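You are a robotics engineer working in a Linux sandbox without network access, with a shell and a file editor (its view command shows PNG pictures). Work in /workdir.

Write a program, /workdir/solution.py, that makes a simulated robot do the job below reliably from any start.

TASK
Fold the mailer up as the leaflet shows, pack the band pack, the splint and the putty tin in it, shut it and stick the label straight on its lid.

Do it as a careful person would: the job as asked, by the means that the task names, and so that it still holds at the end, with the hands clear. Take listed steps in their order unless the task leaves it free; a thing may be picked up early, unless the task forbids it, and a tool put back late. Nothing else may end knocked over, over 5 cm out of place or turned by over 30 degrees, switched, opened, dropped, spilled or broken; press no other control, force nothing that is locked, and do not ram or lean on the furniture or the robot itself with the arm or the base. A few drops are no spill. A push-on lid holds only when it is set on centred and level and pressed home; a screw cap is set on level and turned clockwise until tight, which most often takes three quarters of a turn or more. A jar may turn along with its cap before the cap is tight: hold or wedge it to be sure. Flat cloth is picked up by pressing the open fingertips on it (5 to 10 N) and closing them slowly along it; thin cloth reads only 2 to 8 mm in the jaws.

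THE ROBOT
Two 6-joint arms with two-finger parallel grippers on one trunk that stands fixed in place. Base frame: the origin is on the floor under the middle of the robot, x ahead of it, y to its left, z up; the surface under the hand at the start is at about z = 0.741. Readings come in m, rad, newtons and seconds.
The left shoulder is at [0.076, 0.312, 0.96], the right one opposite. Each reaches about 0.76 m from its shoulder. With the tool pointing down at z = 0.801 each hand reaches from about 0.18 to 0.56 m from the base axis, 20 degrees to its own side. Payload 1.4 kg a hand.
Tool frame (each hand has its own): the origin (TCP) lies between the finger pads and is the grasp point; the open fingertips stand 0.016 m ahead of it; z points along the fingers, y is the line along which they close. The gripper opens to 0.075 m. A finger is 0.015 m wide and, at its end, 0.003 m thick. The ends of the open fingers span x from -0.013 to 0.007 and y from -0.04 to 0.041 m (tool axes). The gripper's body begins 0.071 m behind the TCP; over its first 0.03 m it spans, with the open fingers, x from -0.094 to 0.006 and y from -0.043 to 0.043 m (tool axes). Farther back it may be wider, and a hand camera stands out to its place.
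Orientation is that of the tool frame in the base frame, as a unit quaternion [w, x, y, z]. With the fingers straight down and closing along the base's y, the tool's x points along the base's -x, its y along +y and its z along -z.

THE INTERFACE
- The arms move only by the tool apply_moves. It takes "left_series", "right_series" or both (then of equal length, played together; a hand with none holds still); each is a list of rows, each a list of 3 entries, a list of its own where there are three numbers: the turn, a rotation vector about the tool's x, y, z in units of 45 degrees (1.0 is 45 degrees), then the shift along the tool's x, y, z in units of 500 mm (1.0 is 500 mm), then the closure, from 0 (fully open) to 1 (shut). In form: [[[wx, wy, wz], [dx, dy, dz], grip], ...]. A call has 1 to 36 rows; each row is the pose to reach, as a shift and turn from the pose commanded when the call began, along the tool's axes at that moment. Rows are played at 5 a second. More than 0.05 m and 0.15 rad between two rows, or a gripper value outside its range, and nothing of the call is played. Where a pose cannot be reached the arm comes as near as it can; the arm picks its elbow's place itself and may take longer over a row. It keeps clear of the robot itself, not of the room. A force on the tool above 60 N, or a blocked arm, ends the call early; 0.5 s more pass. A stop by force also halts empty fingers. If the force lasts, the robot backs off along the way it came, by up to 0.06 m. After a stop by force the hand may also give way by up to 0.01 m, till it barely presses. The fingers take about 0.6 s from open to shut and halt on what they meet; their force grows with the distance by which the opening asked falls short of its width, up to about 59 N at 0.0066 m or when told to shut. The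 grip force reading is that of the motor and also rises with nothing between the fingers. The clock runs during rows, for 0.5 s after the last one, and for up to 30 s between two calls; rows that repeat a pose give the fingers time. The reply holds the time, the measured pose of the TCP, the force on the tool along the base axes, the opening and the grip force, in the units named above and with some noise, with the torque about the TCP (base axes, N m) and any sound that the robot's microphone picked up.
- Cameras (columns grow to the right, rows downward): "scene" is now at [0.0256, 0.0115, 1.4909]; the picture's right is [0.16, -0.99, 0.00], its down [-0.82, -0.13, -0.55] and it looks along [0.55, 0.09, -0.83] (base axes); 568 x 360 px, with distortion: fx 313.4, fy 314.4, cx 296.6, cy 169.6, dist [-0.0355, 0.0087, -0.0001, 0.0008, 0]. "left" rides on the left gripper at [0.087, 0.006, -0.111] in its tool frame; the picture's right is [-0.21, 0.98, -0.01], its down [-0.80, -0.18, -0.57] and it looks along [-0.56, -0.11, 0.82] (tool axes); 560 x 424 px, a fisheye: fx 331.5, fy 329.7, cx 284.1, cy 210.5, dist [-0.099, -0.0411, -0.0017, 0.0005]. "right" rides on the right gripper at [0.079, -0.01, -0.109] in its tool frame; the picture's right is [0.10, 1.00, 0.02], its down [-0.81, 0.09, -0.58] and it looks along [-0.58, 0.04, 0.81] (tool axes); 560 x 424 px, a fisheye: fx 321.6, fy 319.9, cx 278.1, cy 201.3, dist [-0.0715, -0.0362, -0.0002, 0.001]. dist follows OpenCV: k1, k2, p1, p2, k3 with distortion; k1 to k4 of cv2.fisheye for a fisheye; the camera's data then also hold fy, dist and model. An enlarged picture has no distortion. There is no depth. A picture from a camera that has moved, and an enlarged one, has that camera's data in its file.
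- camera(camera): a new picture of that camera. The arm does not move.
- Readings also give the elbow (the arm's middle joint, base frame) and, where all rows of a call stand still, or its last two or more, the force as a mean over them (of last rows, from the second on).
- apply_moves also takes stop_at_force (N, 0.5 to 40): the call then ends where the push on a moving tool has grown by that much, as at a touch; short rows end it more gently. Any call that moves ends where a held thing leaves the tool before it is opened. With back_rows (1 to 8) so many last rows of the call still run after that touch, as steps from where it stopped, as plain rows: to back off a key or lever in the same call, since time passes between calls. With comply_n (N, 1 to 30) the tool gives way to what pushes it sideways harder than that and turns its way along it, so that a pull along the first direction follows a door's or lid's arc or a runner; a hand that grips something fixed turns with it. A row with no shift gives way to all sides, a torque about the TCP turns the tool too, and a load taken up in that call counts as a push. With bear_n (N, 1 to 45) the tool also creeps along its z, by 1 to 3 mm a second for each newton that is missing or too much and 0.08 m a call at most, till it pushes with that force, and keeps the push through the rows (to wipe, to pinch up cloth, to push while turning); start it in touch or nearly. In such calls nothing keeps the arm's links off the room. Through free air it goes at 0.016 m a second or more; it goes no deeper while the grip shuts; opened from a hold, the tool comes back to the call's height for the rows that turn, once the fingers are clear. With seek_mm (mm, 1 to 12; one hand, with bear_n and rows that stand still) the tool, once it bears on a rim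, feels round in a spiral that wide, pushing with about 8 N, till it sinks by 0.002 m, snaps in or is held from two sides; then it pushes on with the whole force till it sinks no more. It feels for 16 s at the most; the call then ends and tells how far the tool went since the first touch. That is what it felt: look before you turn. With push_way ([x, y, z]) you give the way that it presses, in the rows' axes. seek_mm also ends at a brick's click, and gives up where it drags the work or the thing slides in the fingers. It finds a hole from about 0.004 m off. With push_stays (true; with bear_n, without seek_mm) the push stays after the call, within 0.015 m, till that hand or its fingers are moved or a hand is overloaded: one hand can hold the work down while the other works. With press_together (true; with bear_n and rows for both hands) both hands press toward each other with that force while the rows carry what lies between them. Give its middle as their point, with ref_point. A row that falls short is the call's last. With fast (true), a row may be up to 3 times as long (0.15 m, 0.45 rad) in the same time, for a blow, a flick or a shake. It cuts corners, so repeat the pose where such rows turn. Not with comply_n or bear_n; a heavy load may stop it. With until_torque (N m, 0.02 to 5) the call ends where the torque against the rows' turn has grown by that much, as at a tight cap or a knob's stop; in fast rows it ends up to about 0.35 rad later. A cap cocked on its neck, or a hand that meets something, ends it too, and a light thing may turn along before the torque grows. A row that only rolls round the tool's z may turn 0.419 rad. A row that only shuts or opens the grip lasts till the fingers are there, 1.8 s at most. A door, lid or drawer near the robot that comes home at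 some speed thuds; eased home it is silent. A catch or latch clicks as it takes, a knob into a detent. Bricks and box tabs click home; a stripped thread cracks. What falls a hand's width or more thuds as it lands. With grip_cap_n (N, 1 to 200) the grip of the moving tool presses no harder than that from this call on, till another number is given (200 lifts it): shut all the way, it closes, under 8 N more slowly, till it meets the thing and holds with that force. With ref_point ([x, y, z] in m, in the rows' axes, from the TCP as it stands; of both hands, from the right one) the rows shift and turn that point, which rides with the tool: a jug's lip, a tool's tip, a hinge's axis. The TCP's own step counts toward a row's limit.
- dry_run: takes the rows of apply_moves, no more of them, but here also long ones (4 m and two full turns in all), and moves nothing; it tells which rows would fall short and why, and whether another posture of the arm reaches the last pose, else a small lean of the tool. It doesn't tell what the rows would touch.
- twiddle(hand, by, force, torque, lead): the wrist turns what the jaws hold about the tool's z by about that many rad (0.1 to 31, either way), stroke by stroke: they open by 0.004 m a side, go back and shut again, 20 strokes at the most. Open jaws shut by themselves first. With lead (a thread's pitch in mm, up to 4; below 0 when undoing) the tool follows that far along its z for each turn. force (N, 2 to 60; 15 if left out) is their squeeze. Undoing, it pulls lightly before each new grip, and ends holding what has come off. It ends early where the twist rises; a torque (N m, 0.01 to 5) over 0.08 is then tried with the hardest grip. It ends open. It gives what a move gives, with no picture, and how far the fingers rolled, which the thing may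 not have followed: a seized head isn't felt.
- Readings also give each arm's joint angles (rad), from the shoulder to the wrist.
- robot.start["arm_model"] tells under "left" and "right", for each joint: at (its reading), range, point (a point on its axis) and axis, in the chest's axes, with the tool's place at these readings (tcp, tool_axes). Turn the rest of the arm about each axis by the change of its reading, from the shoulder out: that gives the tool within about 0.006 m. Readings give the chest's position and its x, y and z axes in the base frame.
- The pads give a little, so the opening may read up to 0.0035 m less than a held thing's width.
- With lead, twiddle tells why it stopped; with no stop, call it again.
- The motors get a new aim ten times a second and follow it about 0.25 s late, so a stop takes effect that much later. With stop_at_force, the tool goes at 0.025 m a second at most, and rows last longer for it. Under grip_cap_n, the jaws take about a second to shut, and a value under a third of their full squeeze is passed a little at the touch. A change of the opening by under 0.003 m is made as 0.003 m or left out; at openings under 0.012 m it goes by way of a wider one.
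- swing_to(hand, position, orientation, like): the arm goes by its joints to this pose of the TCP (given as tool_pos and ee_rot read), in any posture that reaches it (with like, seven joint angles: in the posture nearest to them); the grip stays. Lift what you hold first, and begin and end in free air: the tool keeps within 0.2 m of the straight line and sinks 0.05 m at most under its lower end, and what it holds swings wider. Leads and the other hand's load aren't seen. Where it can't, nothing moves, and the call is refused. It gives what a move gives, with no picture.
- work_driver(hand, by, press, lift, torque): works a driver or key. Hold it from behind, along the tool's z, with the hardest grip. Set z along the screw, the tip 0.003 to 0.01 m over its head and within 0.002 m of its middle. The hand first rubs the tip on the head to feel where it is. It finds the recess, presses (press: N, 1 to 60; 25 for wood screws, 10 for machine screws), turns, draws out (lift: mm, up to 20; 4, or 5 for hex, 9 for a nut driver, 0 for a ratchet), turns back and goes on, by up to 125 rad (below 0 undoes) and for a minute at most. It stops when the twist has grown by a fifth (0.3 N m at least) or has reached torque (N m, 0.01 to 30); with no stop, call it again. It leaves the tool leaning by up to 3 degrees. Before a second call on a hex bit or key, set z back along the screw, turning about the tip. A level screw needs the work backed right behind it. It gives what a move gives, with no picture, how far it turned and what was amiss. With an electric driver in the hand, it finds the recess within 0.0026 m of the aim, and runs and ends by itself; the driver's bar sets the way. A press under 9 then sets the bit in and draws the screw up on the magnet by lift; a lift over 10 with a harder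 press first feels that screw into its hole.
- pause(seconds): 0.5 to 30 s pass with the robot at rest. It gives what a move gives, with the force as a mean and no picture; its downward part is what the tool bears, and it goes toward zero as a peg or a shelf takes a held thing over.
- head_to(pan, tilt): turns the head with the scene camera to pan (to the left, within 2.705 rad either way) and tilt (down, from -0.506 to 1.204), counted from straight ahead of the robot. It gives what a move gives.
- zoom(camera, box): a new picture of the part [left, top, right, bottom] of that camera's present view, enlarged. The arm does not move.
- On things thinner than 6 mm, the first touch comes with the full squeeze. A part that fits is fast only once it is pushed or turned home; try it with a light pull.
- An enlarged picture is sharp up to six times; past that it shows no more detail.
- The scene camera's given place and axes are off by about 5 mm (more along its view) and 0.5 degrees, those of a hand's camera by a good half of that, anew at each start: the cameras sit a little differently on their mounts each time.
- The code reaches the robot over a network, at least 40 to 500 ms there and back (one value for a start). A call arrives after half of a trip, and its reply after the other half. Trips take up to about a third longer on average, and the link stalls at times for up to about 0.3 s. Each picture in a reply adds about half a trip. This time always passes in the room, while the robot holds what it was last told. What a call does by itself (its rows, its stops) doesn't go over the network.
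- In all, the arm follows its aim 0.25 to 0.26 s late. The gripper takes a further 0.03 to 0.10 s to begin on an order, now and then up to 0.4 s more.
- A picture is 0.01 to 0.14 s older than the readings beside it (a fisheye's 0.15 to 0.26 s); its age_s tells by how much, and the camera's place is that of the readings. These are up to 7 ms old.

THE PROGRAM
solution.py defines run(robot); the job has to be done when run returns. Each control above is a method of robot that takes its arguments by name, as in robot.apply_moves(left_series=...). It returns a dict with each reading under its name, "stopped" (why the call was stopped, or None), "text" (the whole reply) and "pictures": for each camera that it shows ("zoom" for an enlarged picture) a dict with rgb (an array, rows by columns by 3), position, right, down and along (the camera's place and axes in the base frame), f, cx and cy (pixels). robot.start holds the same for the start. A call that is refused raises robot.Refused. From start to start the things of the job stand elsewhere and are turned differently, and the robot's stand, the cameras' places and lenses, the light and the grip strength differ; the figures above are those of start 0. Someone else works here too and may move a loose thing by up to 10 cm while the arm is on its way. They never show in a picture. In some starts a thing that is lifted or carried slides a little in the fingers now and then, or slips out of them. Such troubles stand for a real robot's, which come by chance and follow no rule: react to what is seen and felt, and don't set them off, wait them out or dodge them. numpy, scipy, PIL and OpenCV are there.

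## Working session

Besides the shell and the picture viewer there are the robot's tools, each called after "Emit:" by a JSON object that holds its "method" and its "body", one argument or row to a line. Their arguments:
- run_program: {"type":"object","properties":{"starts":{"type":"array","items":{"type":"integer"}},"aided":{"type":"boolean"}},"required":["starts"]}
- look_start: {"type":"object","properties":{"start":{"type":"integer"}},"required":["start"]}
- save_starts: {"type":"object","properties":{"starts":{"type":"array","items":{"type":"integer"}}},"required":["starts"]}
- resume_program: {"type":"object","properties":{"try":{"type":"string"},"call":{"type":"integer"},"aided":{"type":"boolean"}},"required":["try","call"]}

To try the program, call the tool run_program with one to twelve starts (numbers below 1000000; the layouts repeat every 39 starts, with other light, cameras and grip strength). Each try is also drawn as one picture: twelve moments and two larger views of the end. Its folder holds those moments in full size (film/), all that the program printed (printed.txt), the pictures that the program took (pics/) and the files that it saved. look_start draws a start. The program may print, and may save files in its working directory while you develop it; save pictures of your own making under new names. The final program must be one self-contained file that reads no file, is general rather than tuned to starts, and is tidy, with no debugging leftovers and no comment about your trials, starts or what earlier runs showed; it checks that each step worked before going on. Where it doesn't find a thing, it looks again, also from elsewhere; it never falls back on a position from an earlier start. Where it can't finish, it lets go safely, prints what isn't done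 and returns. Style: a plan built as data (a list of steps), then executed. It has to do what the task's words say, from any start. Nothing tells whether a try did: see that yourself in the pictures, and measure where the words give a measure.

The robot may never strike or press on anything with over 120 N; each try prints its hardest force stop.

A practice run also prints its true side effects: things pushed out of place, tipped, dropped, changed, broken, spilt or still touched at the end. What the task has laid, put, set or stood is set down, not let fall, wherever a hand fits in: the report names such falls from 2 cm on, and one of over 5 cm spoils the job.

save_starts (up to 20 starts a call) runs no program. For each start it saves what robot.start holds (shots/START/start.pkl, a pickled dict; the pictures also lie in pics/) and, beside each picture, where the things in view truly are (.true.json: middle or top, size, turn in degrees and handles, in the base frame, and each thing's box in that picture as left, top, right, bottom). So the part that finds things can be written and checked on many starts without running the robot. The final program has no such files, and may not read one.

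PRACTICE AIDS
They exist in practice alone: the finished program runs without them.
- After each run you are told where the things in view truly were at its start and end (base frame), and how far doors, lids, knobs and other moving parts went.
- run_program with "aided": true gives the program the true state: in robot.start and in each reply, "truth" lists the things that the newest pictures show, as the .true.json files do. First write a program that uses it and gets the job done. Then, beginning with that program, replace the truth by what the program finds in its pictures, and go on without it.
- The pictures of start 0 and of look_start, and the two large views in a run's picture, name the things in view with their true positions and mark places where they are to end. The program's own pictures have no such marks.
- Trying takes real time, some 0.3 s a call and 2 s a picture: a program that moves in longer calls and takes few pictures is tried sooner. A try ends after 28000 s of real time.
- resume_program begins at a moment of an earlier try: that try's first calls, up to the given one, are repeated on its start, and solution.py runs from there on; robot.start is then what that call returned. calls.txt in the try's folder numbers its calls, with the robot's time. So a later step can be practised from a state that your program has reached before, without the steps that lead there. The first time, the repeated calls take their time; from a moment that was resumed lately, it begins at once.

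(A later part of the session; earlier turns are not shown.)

```bash
cd /workdir && sh ls.sh 4 0.6 4 | grep -v waited | cut -c1-190
```

```text
[817s] clamped z[-3 0 -8]: r tip[2 -65 33] F[-1 -0 18] o3  M[412, 38, 737] -93 t1 | B=90 tuck=100
[824s]   2/2 lag[-1 1 -3]: l tip[-105 55 129] F[-0 -1 -1] o54  M[412, 38, 737] -93 t1 | B=90 Lw=71 tuck~100
[826s]   2/5 lag[-3 4 0]: l tip[-78 49 126] F[-4 2 -2] o51  M[412, 38, 737] -93 t1 | B~90 Lw=115 tuck=100
[828s]   4/5 lag[3 1 -0]: l tip[-63 54 127] F[-1 -1 -0] o20   B~90 Lw=151 tuck=100
[829s]   5/5 lag[7 -3 -1]: l tip[-62 63 127] F[-4 -1 2] o7   B~90 Lw=172 lid=-3 tuck=100
[838s]   2/3 lag[-2 3 1]: l tip[-66 48 126] F[0 -1 -1] o34   B~90 Lw=134 tuck=100
[839s]   3/3 lag[-1 2 -2]: l tip[-79 51 129] F[3 -5 1] o49   B~90 Lw=116 tuck=100
[842s]   2/2 lag[1 -0 -0]: l tip[-125 54 127] F[3 -4 1] o54   Lw=102 tuck~100
LOOK left [854s]  Lw=102 Rw=56 tuck~100
[864s] clamped z[1 0 -9]: l tip[-2 -66 35] F[-1 -1 16] o2   B=90 Lw=102 tuck~100
[871s]   2/2 lag[0 4 1]: r tip[99 52 125] F[0 3 -0] o53   B=90 Rw=72 tuck~100
[874s]   2/5 lag[2 4 -1]: r tip[73 48 127] F[2 4 -2] o49   B~90 Rw=110 tuck=100
[876s]   4/5 lag[-1 1 -0]: r tip[58 54 127] F[-1 -3 0] o13   B~90 F=90 Rw=163 tuck=100
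[878s]   5/5 lag[-2 2 0]: r tip[56 58 126] F[-1 -2 1] o10   B~90 Rw=170 tuck=100
[886s]   2/3 lag[2 5 1]: r tip[62 46 126] F[-0 1 0] o34  M[410, 38, 736] -92 t1 | B~90 F=90 Rw=134 tuck=100
[887s]   3/3 lag[1 4 -2]: r tip[73 48 129] F[-1 -2 1] o49  M[410, 38, 736] -92 t1 | B~90 F=90 Rw=113 tuck=100
[890s]   2/2 lag[-0 2 1]: r tip[117 51 126] F[-0 -1 -0] o55  M[410, 38, 736] -92 t1 | B=90 F=90 Rw=101 tuck~100
LOOK right [902s]  Lw=102 tuck~100
[908s]   1/11 lag[1 1 1]: l tip[-26 50 182] F[-0 -6 -1] o39   B=90 F=90 Lw=102 Rw=101 tuck=100
[909s]   2/11 lag[3 6 -6]: l tip[-28 48 174] F[-1 4 10] o27   B=90 F=90 Lw=102 Rw=101 tuck=115
[911s]   3/11 lag[1 7 -6]: l tip[-26 25 169] F[-0 4 6] o27   B=91 F=90 Lw=102 Rw=101 lid=11 tuck=115
[912s]   4/11 lag[1 4 -6]: l tip[-26 8 160] F[1 3 6] o27   B=91 F=90 Lw=102 Rw=101 lid=21 tuck=115
[913s]   5/11 lag[2 2 -7]: l tip[-27 -8 148] F[1 -0 7] o27   B=91 F=90 Lw=102 Rw=101 lid=32 tuck=115
   MOVED [915s] [5 0 0] 0.0 ['run', 'shut_lid', 'play', 'move', 'play']
[915s]   6/11 lag[2 1 -2]: l tip[-27 -20 125] F[-3 -1 3] o27   B=91 F=90 Lw=102 Rw=101 lid=47 tuck=115
   MOVED [917s] [7 0 0] 1.0 ['run', 'shut_lid', 'play', 'move', 'play']
[917s]   7/11 lag[0 -1 -0]: l tip[-25 -28 105] F[0 1 2] o30   B=91 F=90 Lw=102 Rw=101 lid=61 tuck=109
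[918s]   8/11 lag[-1 -6 -5]: l tip[-24 -29 89] F[0 -0 3] o30   B=91 F=90 Lw=102 Rw=101 lid=70 tuck=107
   MOVED [920s] [-11 3 0] 1.0 ['run', 'shut_lid', 'play', 'move', 'play']
[920s]   9/11 lag[1 5 3]: l tip[-26 -54 71] F[2 2 2] o61   B=91 F=90 Lw=102 Rw=101 lid=76 tuck=101
[921s]   10/11 lag[2 7 6]: l tip[-27 -62 59] F[0 -0 2] o61   B=91 F=90 Lw=102 Rw=101 lid=86 tuck=99
[922s]   11/11 lag[3 8 6]: l tip[-28 -65 54] F[-2 -3 7] o61   B=91 Lw=102 Rw=101 lid=91 tuck=99
[928s]   1/2 lag[0 0 -1]: l tip[-25 -57 61] F[0 -0 -2] o61   B=91 Lw=102 Rw=101 lid=90 tuck=98
[929s]   2/2 lag[1 1 0]: l tip[-26 -58 109] F[0 -1 -0] o61   B=91 Lw=102 Rw=101 lid=90 tuck=98
LOOK shut [933s]  Lw=102 lid~90 tuck~100
LOOK later [944s]  Lw=102 lid~90 tuck~100
```

View /workdir/tmp/m.jpg

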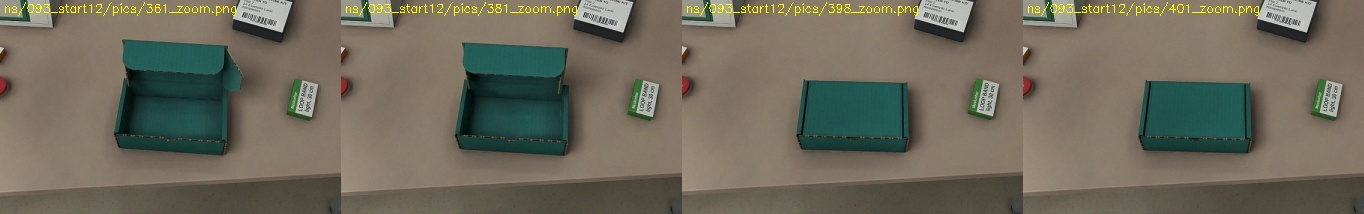

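```bash
cd /workdir && cp src/shut.py old/shut_v2.py && cat > exp/e41.py <<'EOF'
@guarded
def run(robot):
    b=stored_bench(robot,TRAY+'Lw=102 Rw=101 tuck=98 lid=90');A=b.angles
    t=TRUTH['label'];log({k:v for k,v in t.items() if k!='box'});log([ (n,{k:v for k,v in t.items() if k in('centre','size','yaw')}) for n,t in TRUTH.items() if 'goal' in n])
    L=level(*t['centre'],t['yaw']*DEG);p=apply(inverse(b.mailer),t['centre'])/MM
    shot(b,p,50)
    e=apply(inverse(b.mailer)@L,[0,-.04,0])/MM
    eye(b,'right',e,(-1,0.5,-0.35),0.2,170)
    eye(b,'right',e,(0.2,1,-0.7),0.2,170)
    robot.zoom(camera='scene',box=[120,0,340,130])
EOF
sh b.sh e41
```

```text
(no output)
```

Emit:
{"method": "resume_program", "body": {
  "try": "093_start12",
  "call": 344,
  "aided": true
}}

```text
start 12: the program ran to its end; ended at 960 s after 12 calls; force stops 0; side effects: none; picture: runs/094_start12/film.png
truly, at the start (base frame, m): mailer middle [0.45, 0.119, 0.736], turned -84.0 degrees; band pack middle [0.473, -0.23, 0.743], turned -16.0 degrees; mailer inside top [0.454, 0.119, 0.737], turned -84.0 degrees; splint middle [0.573, 0.466, 0.744], turned 74.0 degrees; putty tin middle [0.482, 0.424, 0.743], turned 27.0 degrees; label middle [0.66, -0.149, 0.809], turned -109.0 degrees; mailer right front ear middle [0.372, -0.017, 0.736], turned to -0.0 degrees (shut 90.0, open 0.0); mailer right wall top middle [0.468, -0.05, 0.736], turned to 0.0 degrees (shut 90.0, open 0.0); mailer right inner wall middle [0.472, -0.084, 0.736], turned to 0.0 degrees (shut 90.0, open 0.0); mailer right outer wall middle [0.464, -0.015, 0.736], turned to 0.0 degrees (shut 90.0, open 0.0); mailer front wall middle [0.358, 0.109, 0.736], turned to 0.0 degrees (shut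 90.0, open 0.0); mailer right back ear middle [0.555, 0.002, 0.736], turned to 0.0 degrees (shut 90.0, open 0.0); mailer back wall middle [0.543, 0.129, 0.736], turned to -0.0 degrees (shut 90.0, open 0.0); mailer left front ear middle [0.346, 0.236, 0.736], turned to -0.0 degrees (shut 90.0, open 0.0); mailer left inner wall middle [0.429, 0.322, 0.736], turned to 0.0 degrees (shut 90.0, open 0.0); mailer right lid wing middle [0.647, 0.024, 0.736], turned to 0.0 degrees (shut 90.0, open 0.0)
truly, at the end (base frame, m): band pack middle [0.473, -0.23, 0.743], turned -16.0 degrees; splint middle [0.573, 0.466, 0.744], turned 74.0 degrees; putty tin middle [0.482, 0.424, 0.743], turned 27.0 degrees; label middle [0.66, -0.149, 0.809], turned -109.0 degrees; label feeder middle [0.695, -0.161, 0.772], turned -109.0 degrees; mailer right back ear middle [0.445, -0.06, 0.765], turned to 89.6 degrees (shut 90.0, open 0.0); mailer right wall top middle [0.411, -0.06, 0.799], turned to 78.7 degrees (shut 90.0, open 0.0); mailer right outer wall middle [0.411, -0.063, 0.767], turned to 89.7 degrees (shut 90.0, open 0.0); mailer right inner wall middle [0.411, -0.056, 0.769], turned to 100.5 degrees (shut 90.0, open 0.0); mailer right lid wing middle [0.411, -0.048, 0.774], turned to 101.1 degrees (shut 90.0, open 0.0); mailer back wall middle [0.472, 0.04, 0.767], turned to 91.2 degrees (shut 90.0, open 0.0); mailer lid middle [0.411, 0.04, 0.797], turned to 89.9 degrees (shut 90.0, open 0.0); mailer tuck flap middle [0.357, 0.04, 0.769], turned to 98.5 degrees (shut 90.0, open 0.0); mailer front wall middle [0.349, 0.04, 0.767], turned to 89.4 degrees (shut 90.0, open 0.0); mailer left wall top middle [0.411, 0.14, 0.799], turned to 80.7 degrees (shut 90.0, open 0.0); mailer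 left inner wall middle [0.411, 0.136, 0.769], turned to 98.6 degrees (shut 90.0, open 0.0)
truly, parts that move: mailer right front ear turns from 90 (shut) to 0 (open) degrees: -0 at the start, -0 to -0 on the way, -0 at the end; mailer right wall top turns from 90 (shut) to 0 (open) degrees: 0 at the start, 0 to 78.8 on the way, 78.7 at the end; mailer right inner wall turns from 90 (shut) to 0 (open) degrees: 0 at the start, 0 to 100.5 on the way, 100.5 at the end; mailer right outer wall turns from 90 (shut) to 0 (open) degrees: 0 at the start, 0 to 89.7 on the way, 89.7 at the end; mailer front wall turns from 90 (shut) to 0 (open) degrees: 0 at the start, 0 to 89.9 on the way, 89.4 at the end; mailer right back ear turns from 90 (shut) to 0 (open) degrees: 0 at the start, 0 to 89.6 on the way, 89.6 at the end; mailer back wall turns from 90 (shut) to 0 (open) degrees: -0 at the start, -0 to 91.2 on the way, 91.2 at the end; mailer left front ear turns from 90 (shut) to 0 (open) degrees: -0 at the start, -0 to -0 on the way, -0 at the end
```

```bash
cd /workdir && W=600 sh l.sh 2 1 4 | grep -v "plan z"
```

```text
{'name': 'label', 'centre': [0.66, -0.149, 0.809], 'size': [0.11, 0.092, 0.0], 'yaw': -109.0, 'tilt': 0, 'foot_top_z': [0.808, 0.81]}
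[]
```

View /workdir/tmp/m.jpg

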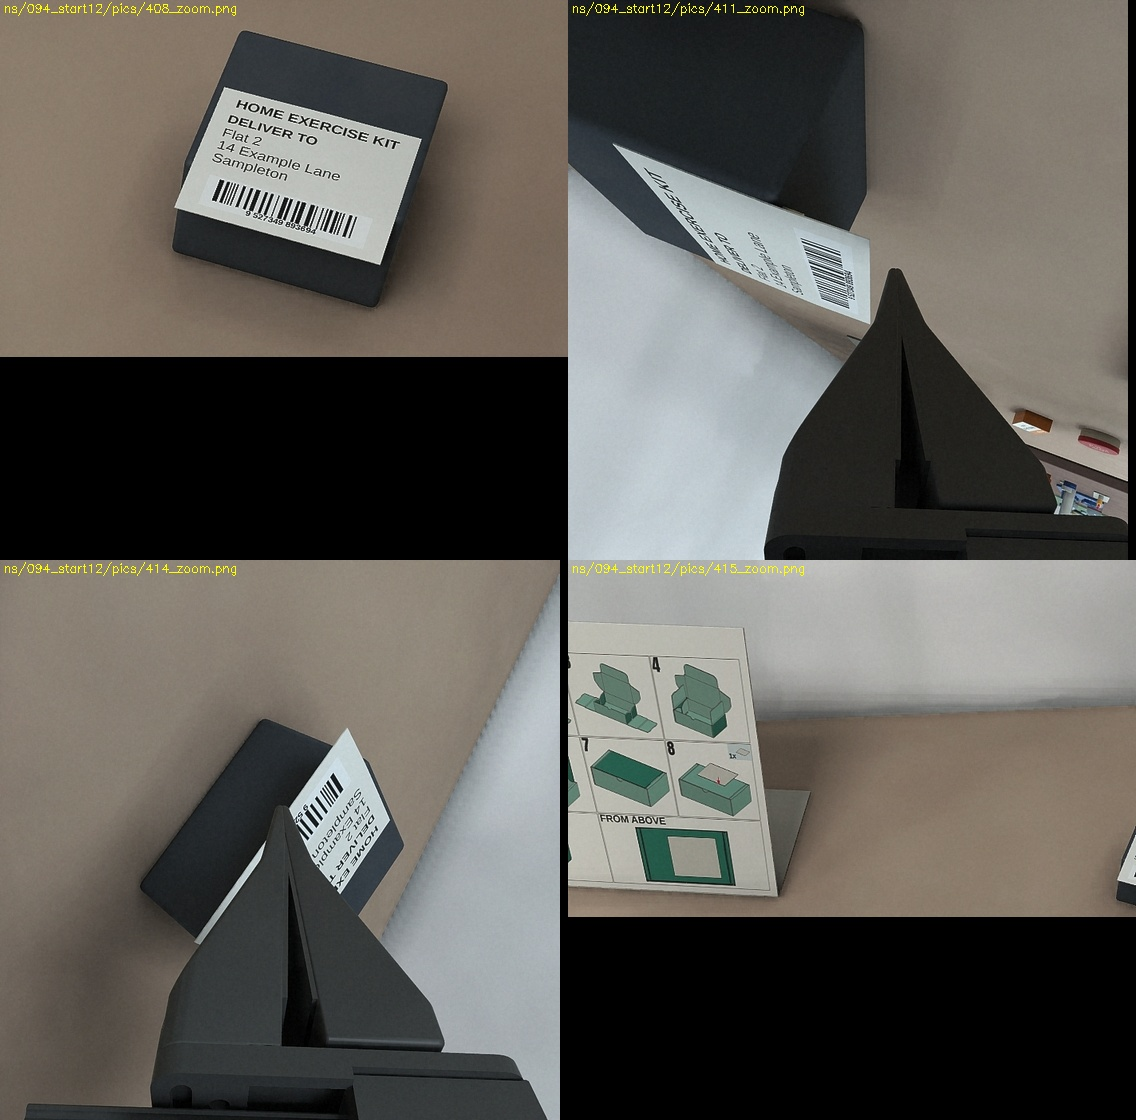

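```bash
cd /workdir && wc -l src/*.py exp/dev.py && cat b.sh f.sh l.sh && cat src/core.py src/blank.py
```

```text
   71 src/blank.py
  254 src/core.py
  293 src/fold.py
  396 src/motion.py
   97 src/shut.py
   20 src/slide.py
  205 src/work.py
  148 exp/dev.py
 1484 total
cd /workdir; cat src/core.py src/blank.py src/motion.py src/work.py src/slide.py src/fold.py src/shut.py exp/stored.py exp/dev.py exp/$1.py > solution.py; python3 -m py_compile solution.py
cd /workdir; sh b.sh $1 && N=9000 python3 tools/fake.py ${2:-12} 2>&1 | grep -E "why|plan|Trouble|Error|cpu|, in " | cut -c1-330
cd /workdir; d=$(ls -d runs/* | tail -1); cut -c1-${W:-220} $d/log.txt | tail -n ${N:-200}; python3 tools/mont.py tmp/m.jpg ${1:-3} ${2:-1} $(ls $d/pics/*zoom.png | tail -n ${3:-12}) 2>/dev/null
import contextlib
import math
import re
from dataclasses import dataclass, field, replace

import cv2
import numpy as np
from scipy.optimize import least_squares
from scipy.sparse.csgraph import dijkstra
from scipy.spatial.transform import Rotation

MM = 0.001
DEG = math.pi / 180
EX, EY, EZ = np.eye(3)
HANDS = ("left", "right")
OTHER = {"left": "right", "right": "left"}
SIDE = {"left": -1, "right": 1}


class Trouble(Exception):
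    """Something that did not work."""


# ---------------------------------------------------------------- geometry
# Poses are 4 x 4 matrices. Most functions also take stacks of them.

def unit(v):
    v = np.asarray(v, float)
    return v / (np.linalg.norm(v, axis=-1, keepdims=True) + 1e-12)


def rot(vector):
    return Rotation.from_rotvec(np.array(vector, float)).as_matrix()


def rotvec(matrix):
    return Rotation.from_matrix(np.array(matrix)).as_rotvec()


def pose(turn=None, place=(0, 0, 0)):
    turn, place = np.eye(3) if turn is None else turn, np.asarray(place, float)
    T = np.zeros(np.broadcast_shapes(turn.shape[:-2], place.shape[:-1]) + (4, 4))
    T[..., :3, :3], T[..., :3, 3], T[..., 3, 3] = turn, place, 1
    return T


def level(x, y, z, yaw):
    return pose(rot(EZ * yaw), (x, y, z))


def yaw_of(T):
    return math.atan2(T[1, 0], T[0, 0])


def inverse(T):
    back = np.swapaxes(T[..., :3, :3], -1, -2)
    return pose(back, -(back @ T[..., :3, 3:])[..., 0])


def apply(T, points):
    """Points taken through a pose; a stack of poses gives a stack of point sets."""
    points = np.asarray(points, float)
    shift = T[..., None, :3, 3] if T.ndim > 2 and points.ndim > 1 else T[..., :3, 3]
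    return points @ np.swapaxes(T[..., :3, :3], -1, -2) + shift


def axes(z, x):
    """The turn whose z axis is z and whose x axis is as near x as it can be."""
    z = unit(z)
    x = unit(np.asarray(x, float) - z * np.dot(x, z))
    return np.column_stack([x, np.cross(z, x), z])


def about(point, vector):
    """A turn by a rotation vector about a line through a point."""
    R = rot(vector)
    return pose(R, point - R @ np.asarray(point, float))


def blend(A, B, share):
    share = np.asarray(share, float)[..., None]
    turn = rotvec(A[:3, :3].T @ B[:3, :3])
    return pose(A[:3, :3] @ rot(turn * share), A[:3, 3] + (B[:3, 3] - A[:3, 3]) * share)


def gap(A, B):
    """Distance and angle between poses."""
    cosine = (np.sum(A[..., :3, :3] * B[..., :3, :3], axis=(-1, -2)) - 1) / 2
    return np.linalg.norm(A[..., :3, 3] - B[..., :3, 3], axis=-1), np.arccos(np.clip(cosine, -1, 1))


def wrap(angle, period=2 * math.pi):
    return (angle + period / 2) % period - period / 2


def along_outline(corners, step):
    """Points on a closed outline, and the outline's direction at each."""
    points, ways = [], []
    for a, b in zip(corners, np.roll(corners, -1, 0)):
        count = max(1, round(np.linalg.norm(b - a) / step))
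        points.append(a + np.outer((np.arange(count) + 0.5) / count, b - a))
        ways.append(np.tile(unit(b - a), (count, 1)))
    return np.vstack(points), np.vstack(ways)


# ---------------------------------------------------------------- arms
# Joint vectors: base yaw, shoulder, elbow, wrist pitch, wrist yaw, roll, with the same signs for both arms.

ARM_BASE = {"left": np.array([0.06, 0.3, 0.96]), "right": np.array([0.06, -0.3, 0.96])}
LINKS = np.array([[0.02, 0, 0], [0, 0, 0.264], [0.245, 0, 0.06], [0.074, 0, 0], [0, 0, 0], [0.1663, 0, -0.044]])
JOINT_AXES = np.array([EZ, EY, EY, EY, -EZ, EX])
JOINT_SKEWS = np.array([np.cross(np.eye(3), axis) for axis in JOINT_AXES])
FLANGE = np.array([[0.0, 0, 1], [0, 1, 0], [-1, 0, 0]])
JOINT_LOW = np.array([-2.5, -1.535, -1.535, -1.535, -1.535, -2.059])
JOINT_HIGH = np.array([2.5, 2.059, 1.483, 1.535, 1.535, 2.059])
JOINT_STIFFNESS = np.array([80.0, 80, 80, 10, 10, 10])
JOINT_LAG = np.array([0.003, 0.007, 0.005, 0.005, 0.006, 0.004])
TIP = (-1 * MM, 0, 16 * MM)
PALM = (7 * MM, 0, -62 * MM)


def reading_from_joints(hand, q):
    s = SIDE[hand]
    return [float(v) for v in (s * q[0], q[1], 0, q[2] + math.pi / 2, q[3], s * q[4] + math.pi / 2, s * q[5])]


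def forward(hand, q):
    """The tool's pose, and a point on each joint's axis with that axis."""
    q = np.asarray(q, float)
    R, p = np.broadcast_to(np.eye(3), q.shape[:-1] + (3, 3)), np.broadcast_to(ARM_BASE[hand], q.shape[:-1] + (3,))
    points, lines = [], []
    for j, skew in enumerate(JOINT_SKEWS):
        points.append(p)
        lines.append(R @ JOINT_AXES[j])
        angle = q[..., j, None, None]
        R = R @ (np.eye(3) + np.sin(angle) * skew + (1 - np.cos(angle)) * (skew @ skew))
        p = p + R @ LINKS[j]
    return pose(R @ FLANGE, p), np.stack(points, -2), np.stack(lines, -2)


def joint_room(q):
    return np.minimum(q - JOINT_LOW, JOINT_HIGH - q).min(-1)


def solve_arm(hand, T):
    """Joints for a tool pose, elbow up, and their least distance from a limit (below 0: out of reach)."""
    F = T[..., :3, :3] @ FLANGE.T
    x, y, z = np.moveaxis(T[..., :3, 3] - F @ LINKS[5] - ARM_BASE[hand], -1, 0)
    yaw = np.arctan2(y, x)
    c, s = np.cos(yaw)[..., None], np.sin(yaw)[..., None]
    ahead, across = c * F[..., 0, :] + s * F[..., 1, :], c * F[..., 1, :] - s * F[..., 0, :]
    side = -np.arcsin(np.clip(across[..., 0], -1, 1))
    pitch = np.arctan2(-F[..., 2, 0], ahead[..., 0])
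    roll = np.arctan2(-across[..., 2], across[..., 1])
    r = np.hypot(x, y) - LINKS[0, 0] - LINKS[3, 0] * np.cos(pitch)
    h = z + LINKS[3, 0] * np.sin(pitch)
    upper, fore, span = LINKS[1, 2], math.hypot(LINKS[2, 0], LINKS[2, 2]), np.hypot(r, h)
    bend = np.arccos(np.clip((span ** 2 - upper ** 2 - fore ** 2) / (2 * upper * fore), -1, 1))
    shoulder = np.arctan2(r, h) - np.arctan2(fore * np.sin(bend), upper + fore * np.cos(bend))
    elbow = bend - math.atan2(LINKS[2, 0], LINKS[2, 2])
    q = np.stack([yaw, shoulder, elbow, wrap(pitch - shoulder - elbow), side, roll], -1)
    return q, np.minimum(joint_room(q), 8 * (upper + fore - 0.005 - span))


def pushing(hand, T, force, at=TIP):
    """The pose to ask of the soft joints so that a point of the tool, stopped at T, pushes with this force."""
    q = solve_arm(hand, T)[0]
    _, points, lines = forward(hand, q)
    levers = np.cross(lines, apply(T, at)[..., None, :] - points)
    return forward(hand, q + (levers @ np.asarray(force, float)[..., None])[..., 0] / JOINT_STIFFNESS)[0]


def gravity_torques(hand, q):
    T, points, lines = forward(hand, q)
    middles = np.concatenate([(points[..., 1:4, :] + points[..., 2:5, :]) / 2, points[..., 4:5, :],
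                              apply(T, [-0.044, 0, -0.095])[..., None, :]], -2)
    weights = -9.81 * np.triu(np.tile([1.24, 0.85, 0.46, 0.35, 0.6], (6, 1)), -1)
    moments = weights @ middles - weights.sum(1)[:, None] * points
    return lines[..., 0] * moments[..., 1] - lines[..., 1] * moments[..., 0]


# ---------------------------------------------------------------- cameras

class View:
    """A picture with its camera's lens and place."""

    def __init__(self, data):
        self.rgb = np.asarray(data["rgb"])
        u, _, vt = np.linalg.svd(np.column_stack([data["right"], data["down"], data["along"]]))
        self.given = pose(u @ vt, data["position"])
        self.pose = self.given
        self.focal = np.array([data["f"], data.get("fy", data["f"])], float)
        self.centre = np.array([data["cx"], data["cy"]], float)
        self.model = data.get("model")
        self.dist = np.asarray(data.get("dist", np.zeros(5)), float)
        self.size = np.array(self.rgb.shape[1::-1])

    def project(self, points, place=None):
        T = self.pose if place is None else place
        c = (np.asarray(points, float) - T[:3, 3]) @ T[:3, :3]
        k = self.dist
        if self.model == "fisheye":
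            r = np.hypot(c[..., 0], c[..., 1]) + 1e-12
            t = np.minimum(np.arctan2(r, c[..., 2]), 1.25)
            t2 = t * t
            xy = c[..., :2] * (t * (1 + t2 * (k[0] + t2 * (k[1] + t2 * (k[2] + t2 * k[3])))) / r)[..., None]
        else:
            xy = c[..., :2] / np.maximum(c[..., 2:], 1e-3)
            if self.model:
                x, y = xy[..., 0], xy[..., 1]
                r2 = np.minimum(x * x + y * y, 3.0)
                g = 1 + r2 * (k[0] + r2 * (k[1] + r2 * k[4]))
                xy = np.stack([x * g + 2 * k[2] * x * y + k[3] * (r2 + 2 * x * x),
                               y * g + 2 * k[3] * x * y + k[2] * (r2 + 2 * y * y)], -1)
        return xy * self.focal + self.centre

    def rays(self, pixels):
        xy = (np.asarray(pixels, float) - self.centre) / self.focal
        k = self.dist
        if self.model == "fisheye":
            d = np.linalg.norm(xy, axis=-1, keepdims=True) + 1e-12
            t = np.linspace(0, 1.2, 240)
            t = np.interp(d, t * (1 + k[0] * t ** 2 + k[1] * t ** 4 + k[2] * t ** 6 + k[3] * t ** 8), t)
            c = np.concatenate([xy / d * np.sin(t), np.cos(t)], -1)
        else:
            if self.model:
                xy = cv2.undistortPoints(xy.reshape(-1, 1, 2), np.eye(3), k).reshape(xy.shape)
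            c = np.concatenate([xy, np.ones_like(xy[..., :1])], -1)
            c /= np.linalg.norm(c, axis=-1, keepdims=True)
        return c @ self.pose[:3, :3].T

    def on_plane(self, pixels, height):
        d, o = self.rays(pixels), self.pose[:3, 3]
        return o + d * ((height - o[2]) / np.minimum(d[..., 2:], -1e-3))

    def inside(self, pixels, border=2):
        return np.all((pixels >= border) & (pixels <= self.size - 1 - border), axis=-1)


def sample(image, pixels):
    """Values of an image at a grid of fractional pixels."""
    pixels = np.asarray(pixels, np.float32)
    return cv2.remap(image, pixels[..., 0], pixels[..., 1], cv2.INTER_LINEAR, borderMode=cv2.BORDER_REPLICATE)


def read_pose(reply, hand):
    w, x, y, z = reply[hand + "_ee_rot"]
    return pose(Rotation.from_quat([x, y, z, w]).as_matrix(), reply[hand + "_tool_pos"])


def quaternion(T):
    x, y, z, w = Rotation.from_matrix(T[:3, :3]).as_quat()
    return [float(w), float(x), float(y), float(z)]


# ---------------------------------------------------------------- the mailer
# Its frame: origin under the middle of its floor, x to its right, y toward its lid, z up.

CARD = 3 * MM


def _both_sides(half):
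    return half + [(-x, y) for x, y in reversed(half) if x]


def _panels():
    """name: (parent, point on the crease, axis that folds it up, outline), for the flat blank in mm."""
    ear = [(100, 65), (153.5, 65), (157, 68.5), (157, 106), (132.5, 119.5), (100, 122)]
    panels = {
        "floor": (None, (0, 0), (1, 0), _both_sides([(103.2, -61.5), (103.2, 61.5)])),
        "front": ("floor", (0, -61.5), (-1, 0),
                  _both_sides([(0, -114), (7.5, -117), (10.5, -124.5), (100, -124.5), (100, -61.5)])),
        "back": ("floor", (0, 61.5), (1, 0), _both_sides([(100, 61.5), (100, 124.5)])),
        "lid": ("back", (0, 124.5), (1, 0), _both_sides([(92.2, 124.5), (92.2, 244)])),
        "tuck": ("lid", (0, 244), (1, 0),
                 _both_sides([(87.3, 244), (87.3, 278), (84.5, 289), (76.5, 297), (65.5, 300)])),
    }
    side = {
        "front ear": ("front", 100, [(x, -y) for x, y in reversed(ear)]),
        "back ear": ("back", 100, ear),
        "outer": ("floor", 103.2, [(103.2, -61.5), (166.4, -62.3), (166.4, 62.3), (103.2, 61.5)]),
        "top": ("outer", 166.4, [(166.4, -58), (173.1, -58), (173.1, 58), (166.4, 58)]),
        "inner": ("top", 173.1, [(173.1, -58), (233.7, -55.5), (233.7, 55.5), (173.1, 58)]),
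        "wing": ("lid", 92.2, [(92.2, 126.5), (99, 127), (110, 131.5), (128, 148), (145.7, 176.5),
                               (145.7, 217.5), (92.2, 236.5)]),
    }
    for hand, s in (("left", -1), ("right", 1)):
        for name, (parent, crease, outline) in side.items():
            panels[f"{hand} {name}"] = (f"{hand} {parent}" if parent in side else parent, (s * crease, 0),
                                        (0, -s), [(s * x, y) for x, y in outline[::s]])
    return {name: (parent, np.array([*point, 1.5]) * MM, np.array([*axis, 0.0]),
                   np.array([(x, y, 1.5) for x, y in outline]) * MM)
            for name, (parent, point, axis, outline) in panels.items()}


PANELS = _panels()


def folded(angles):
    """For each panel, the motion that takes it from the flat blank to where these creases (degrees) put it."""
    places = {None: np.eye(4)}
    for name, (parent, point, axis, _) in PANELS.items():
        angle = angles.get(name, 0.0)
        places[name] = places[parent] @ about(point, axis * angle * DEG) if angle else places[parent]
    return places



def _cover(outline):
    """Points spread over a panel."""
    low, high = outline.min(0), outline.max(0)
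    grid = [(x, y, low[2]) for x in np.arange(low[0] + 0.012, high[0], 0.016)
            for y in np.arange(low[1] + 0.012, high[1], 0.016)
            if cv2.pointPolygonTest(outline[:, :2].astype(np.float32), (x, y), True) > 0.005]
    return np.vstack([outline, along_outline(outline, 0.01)[0], np.reshape(grid, (-1, 3))])


PANEL_POINTS = {name: _cover(panel[3]) for name, panel in PANELS.items()}


def raised_points(angles, without=()):
    """Points of the panels that stand off the table."""
    places = folded(angles)
    points = np.vstack([apply(places[name], PANEL_POINTS[name]) for name in PANELS if name not in without])
    return points[points[:, 2] > 5 * MM]
```

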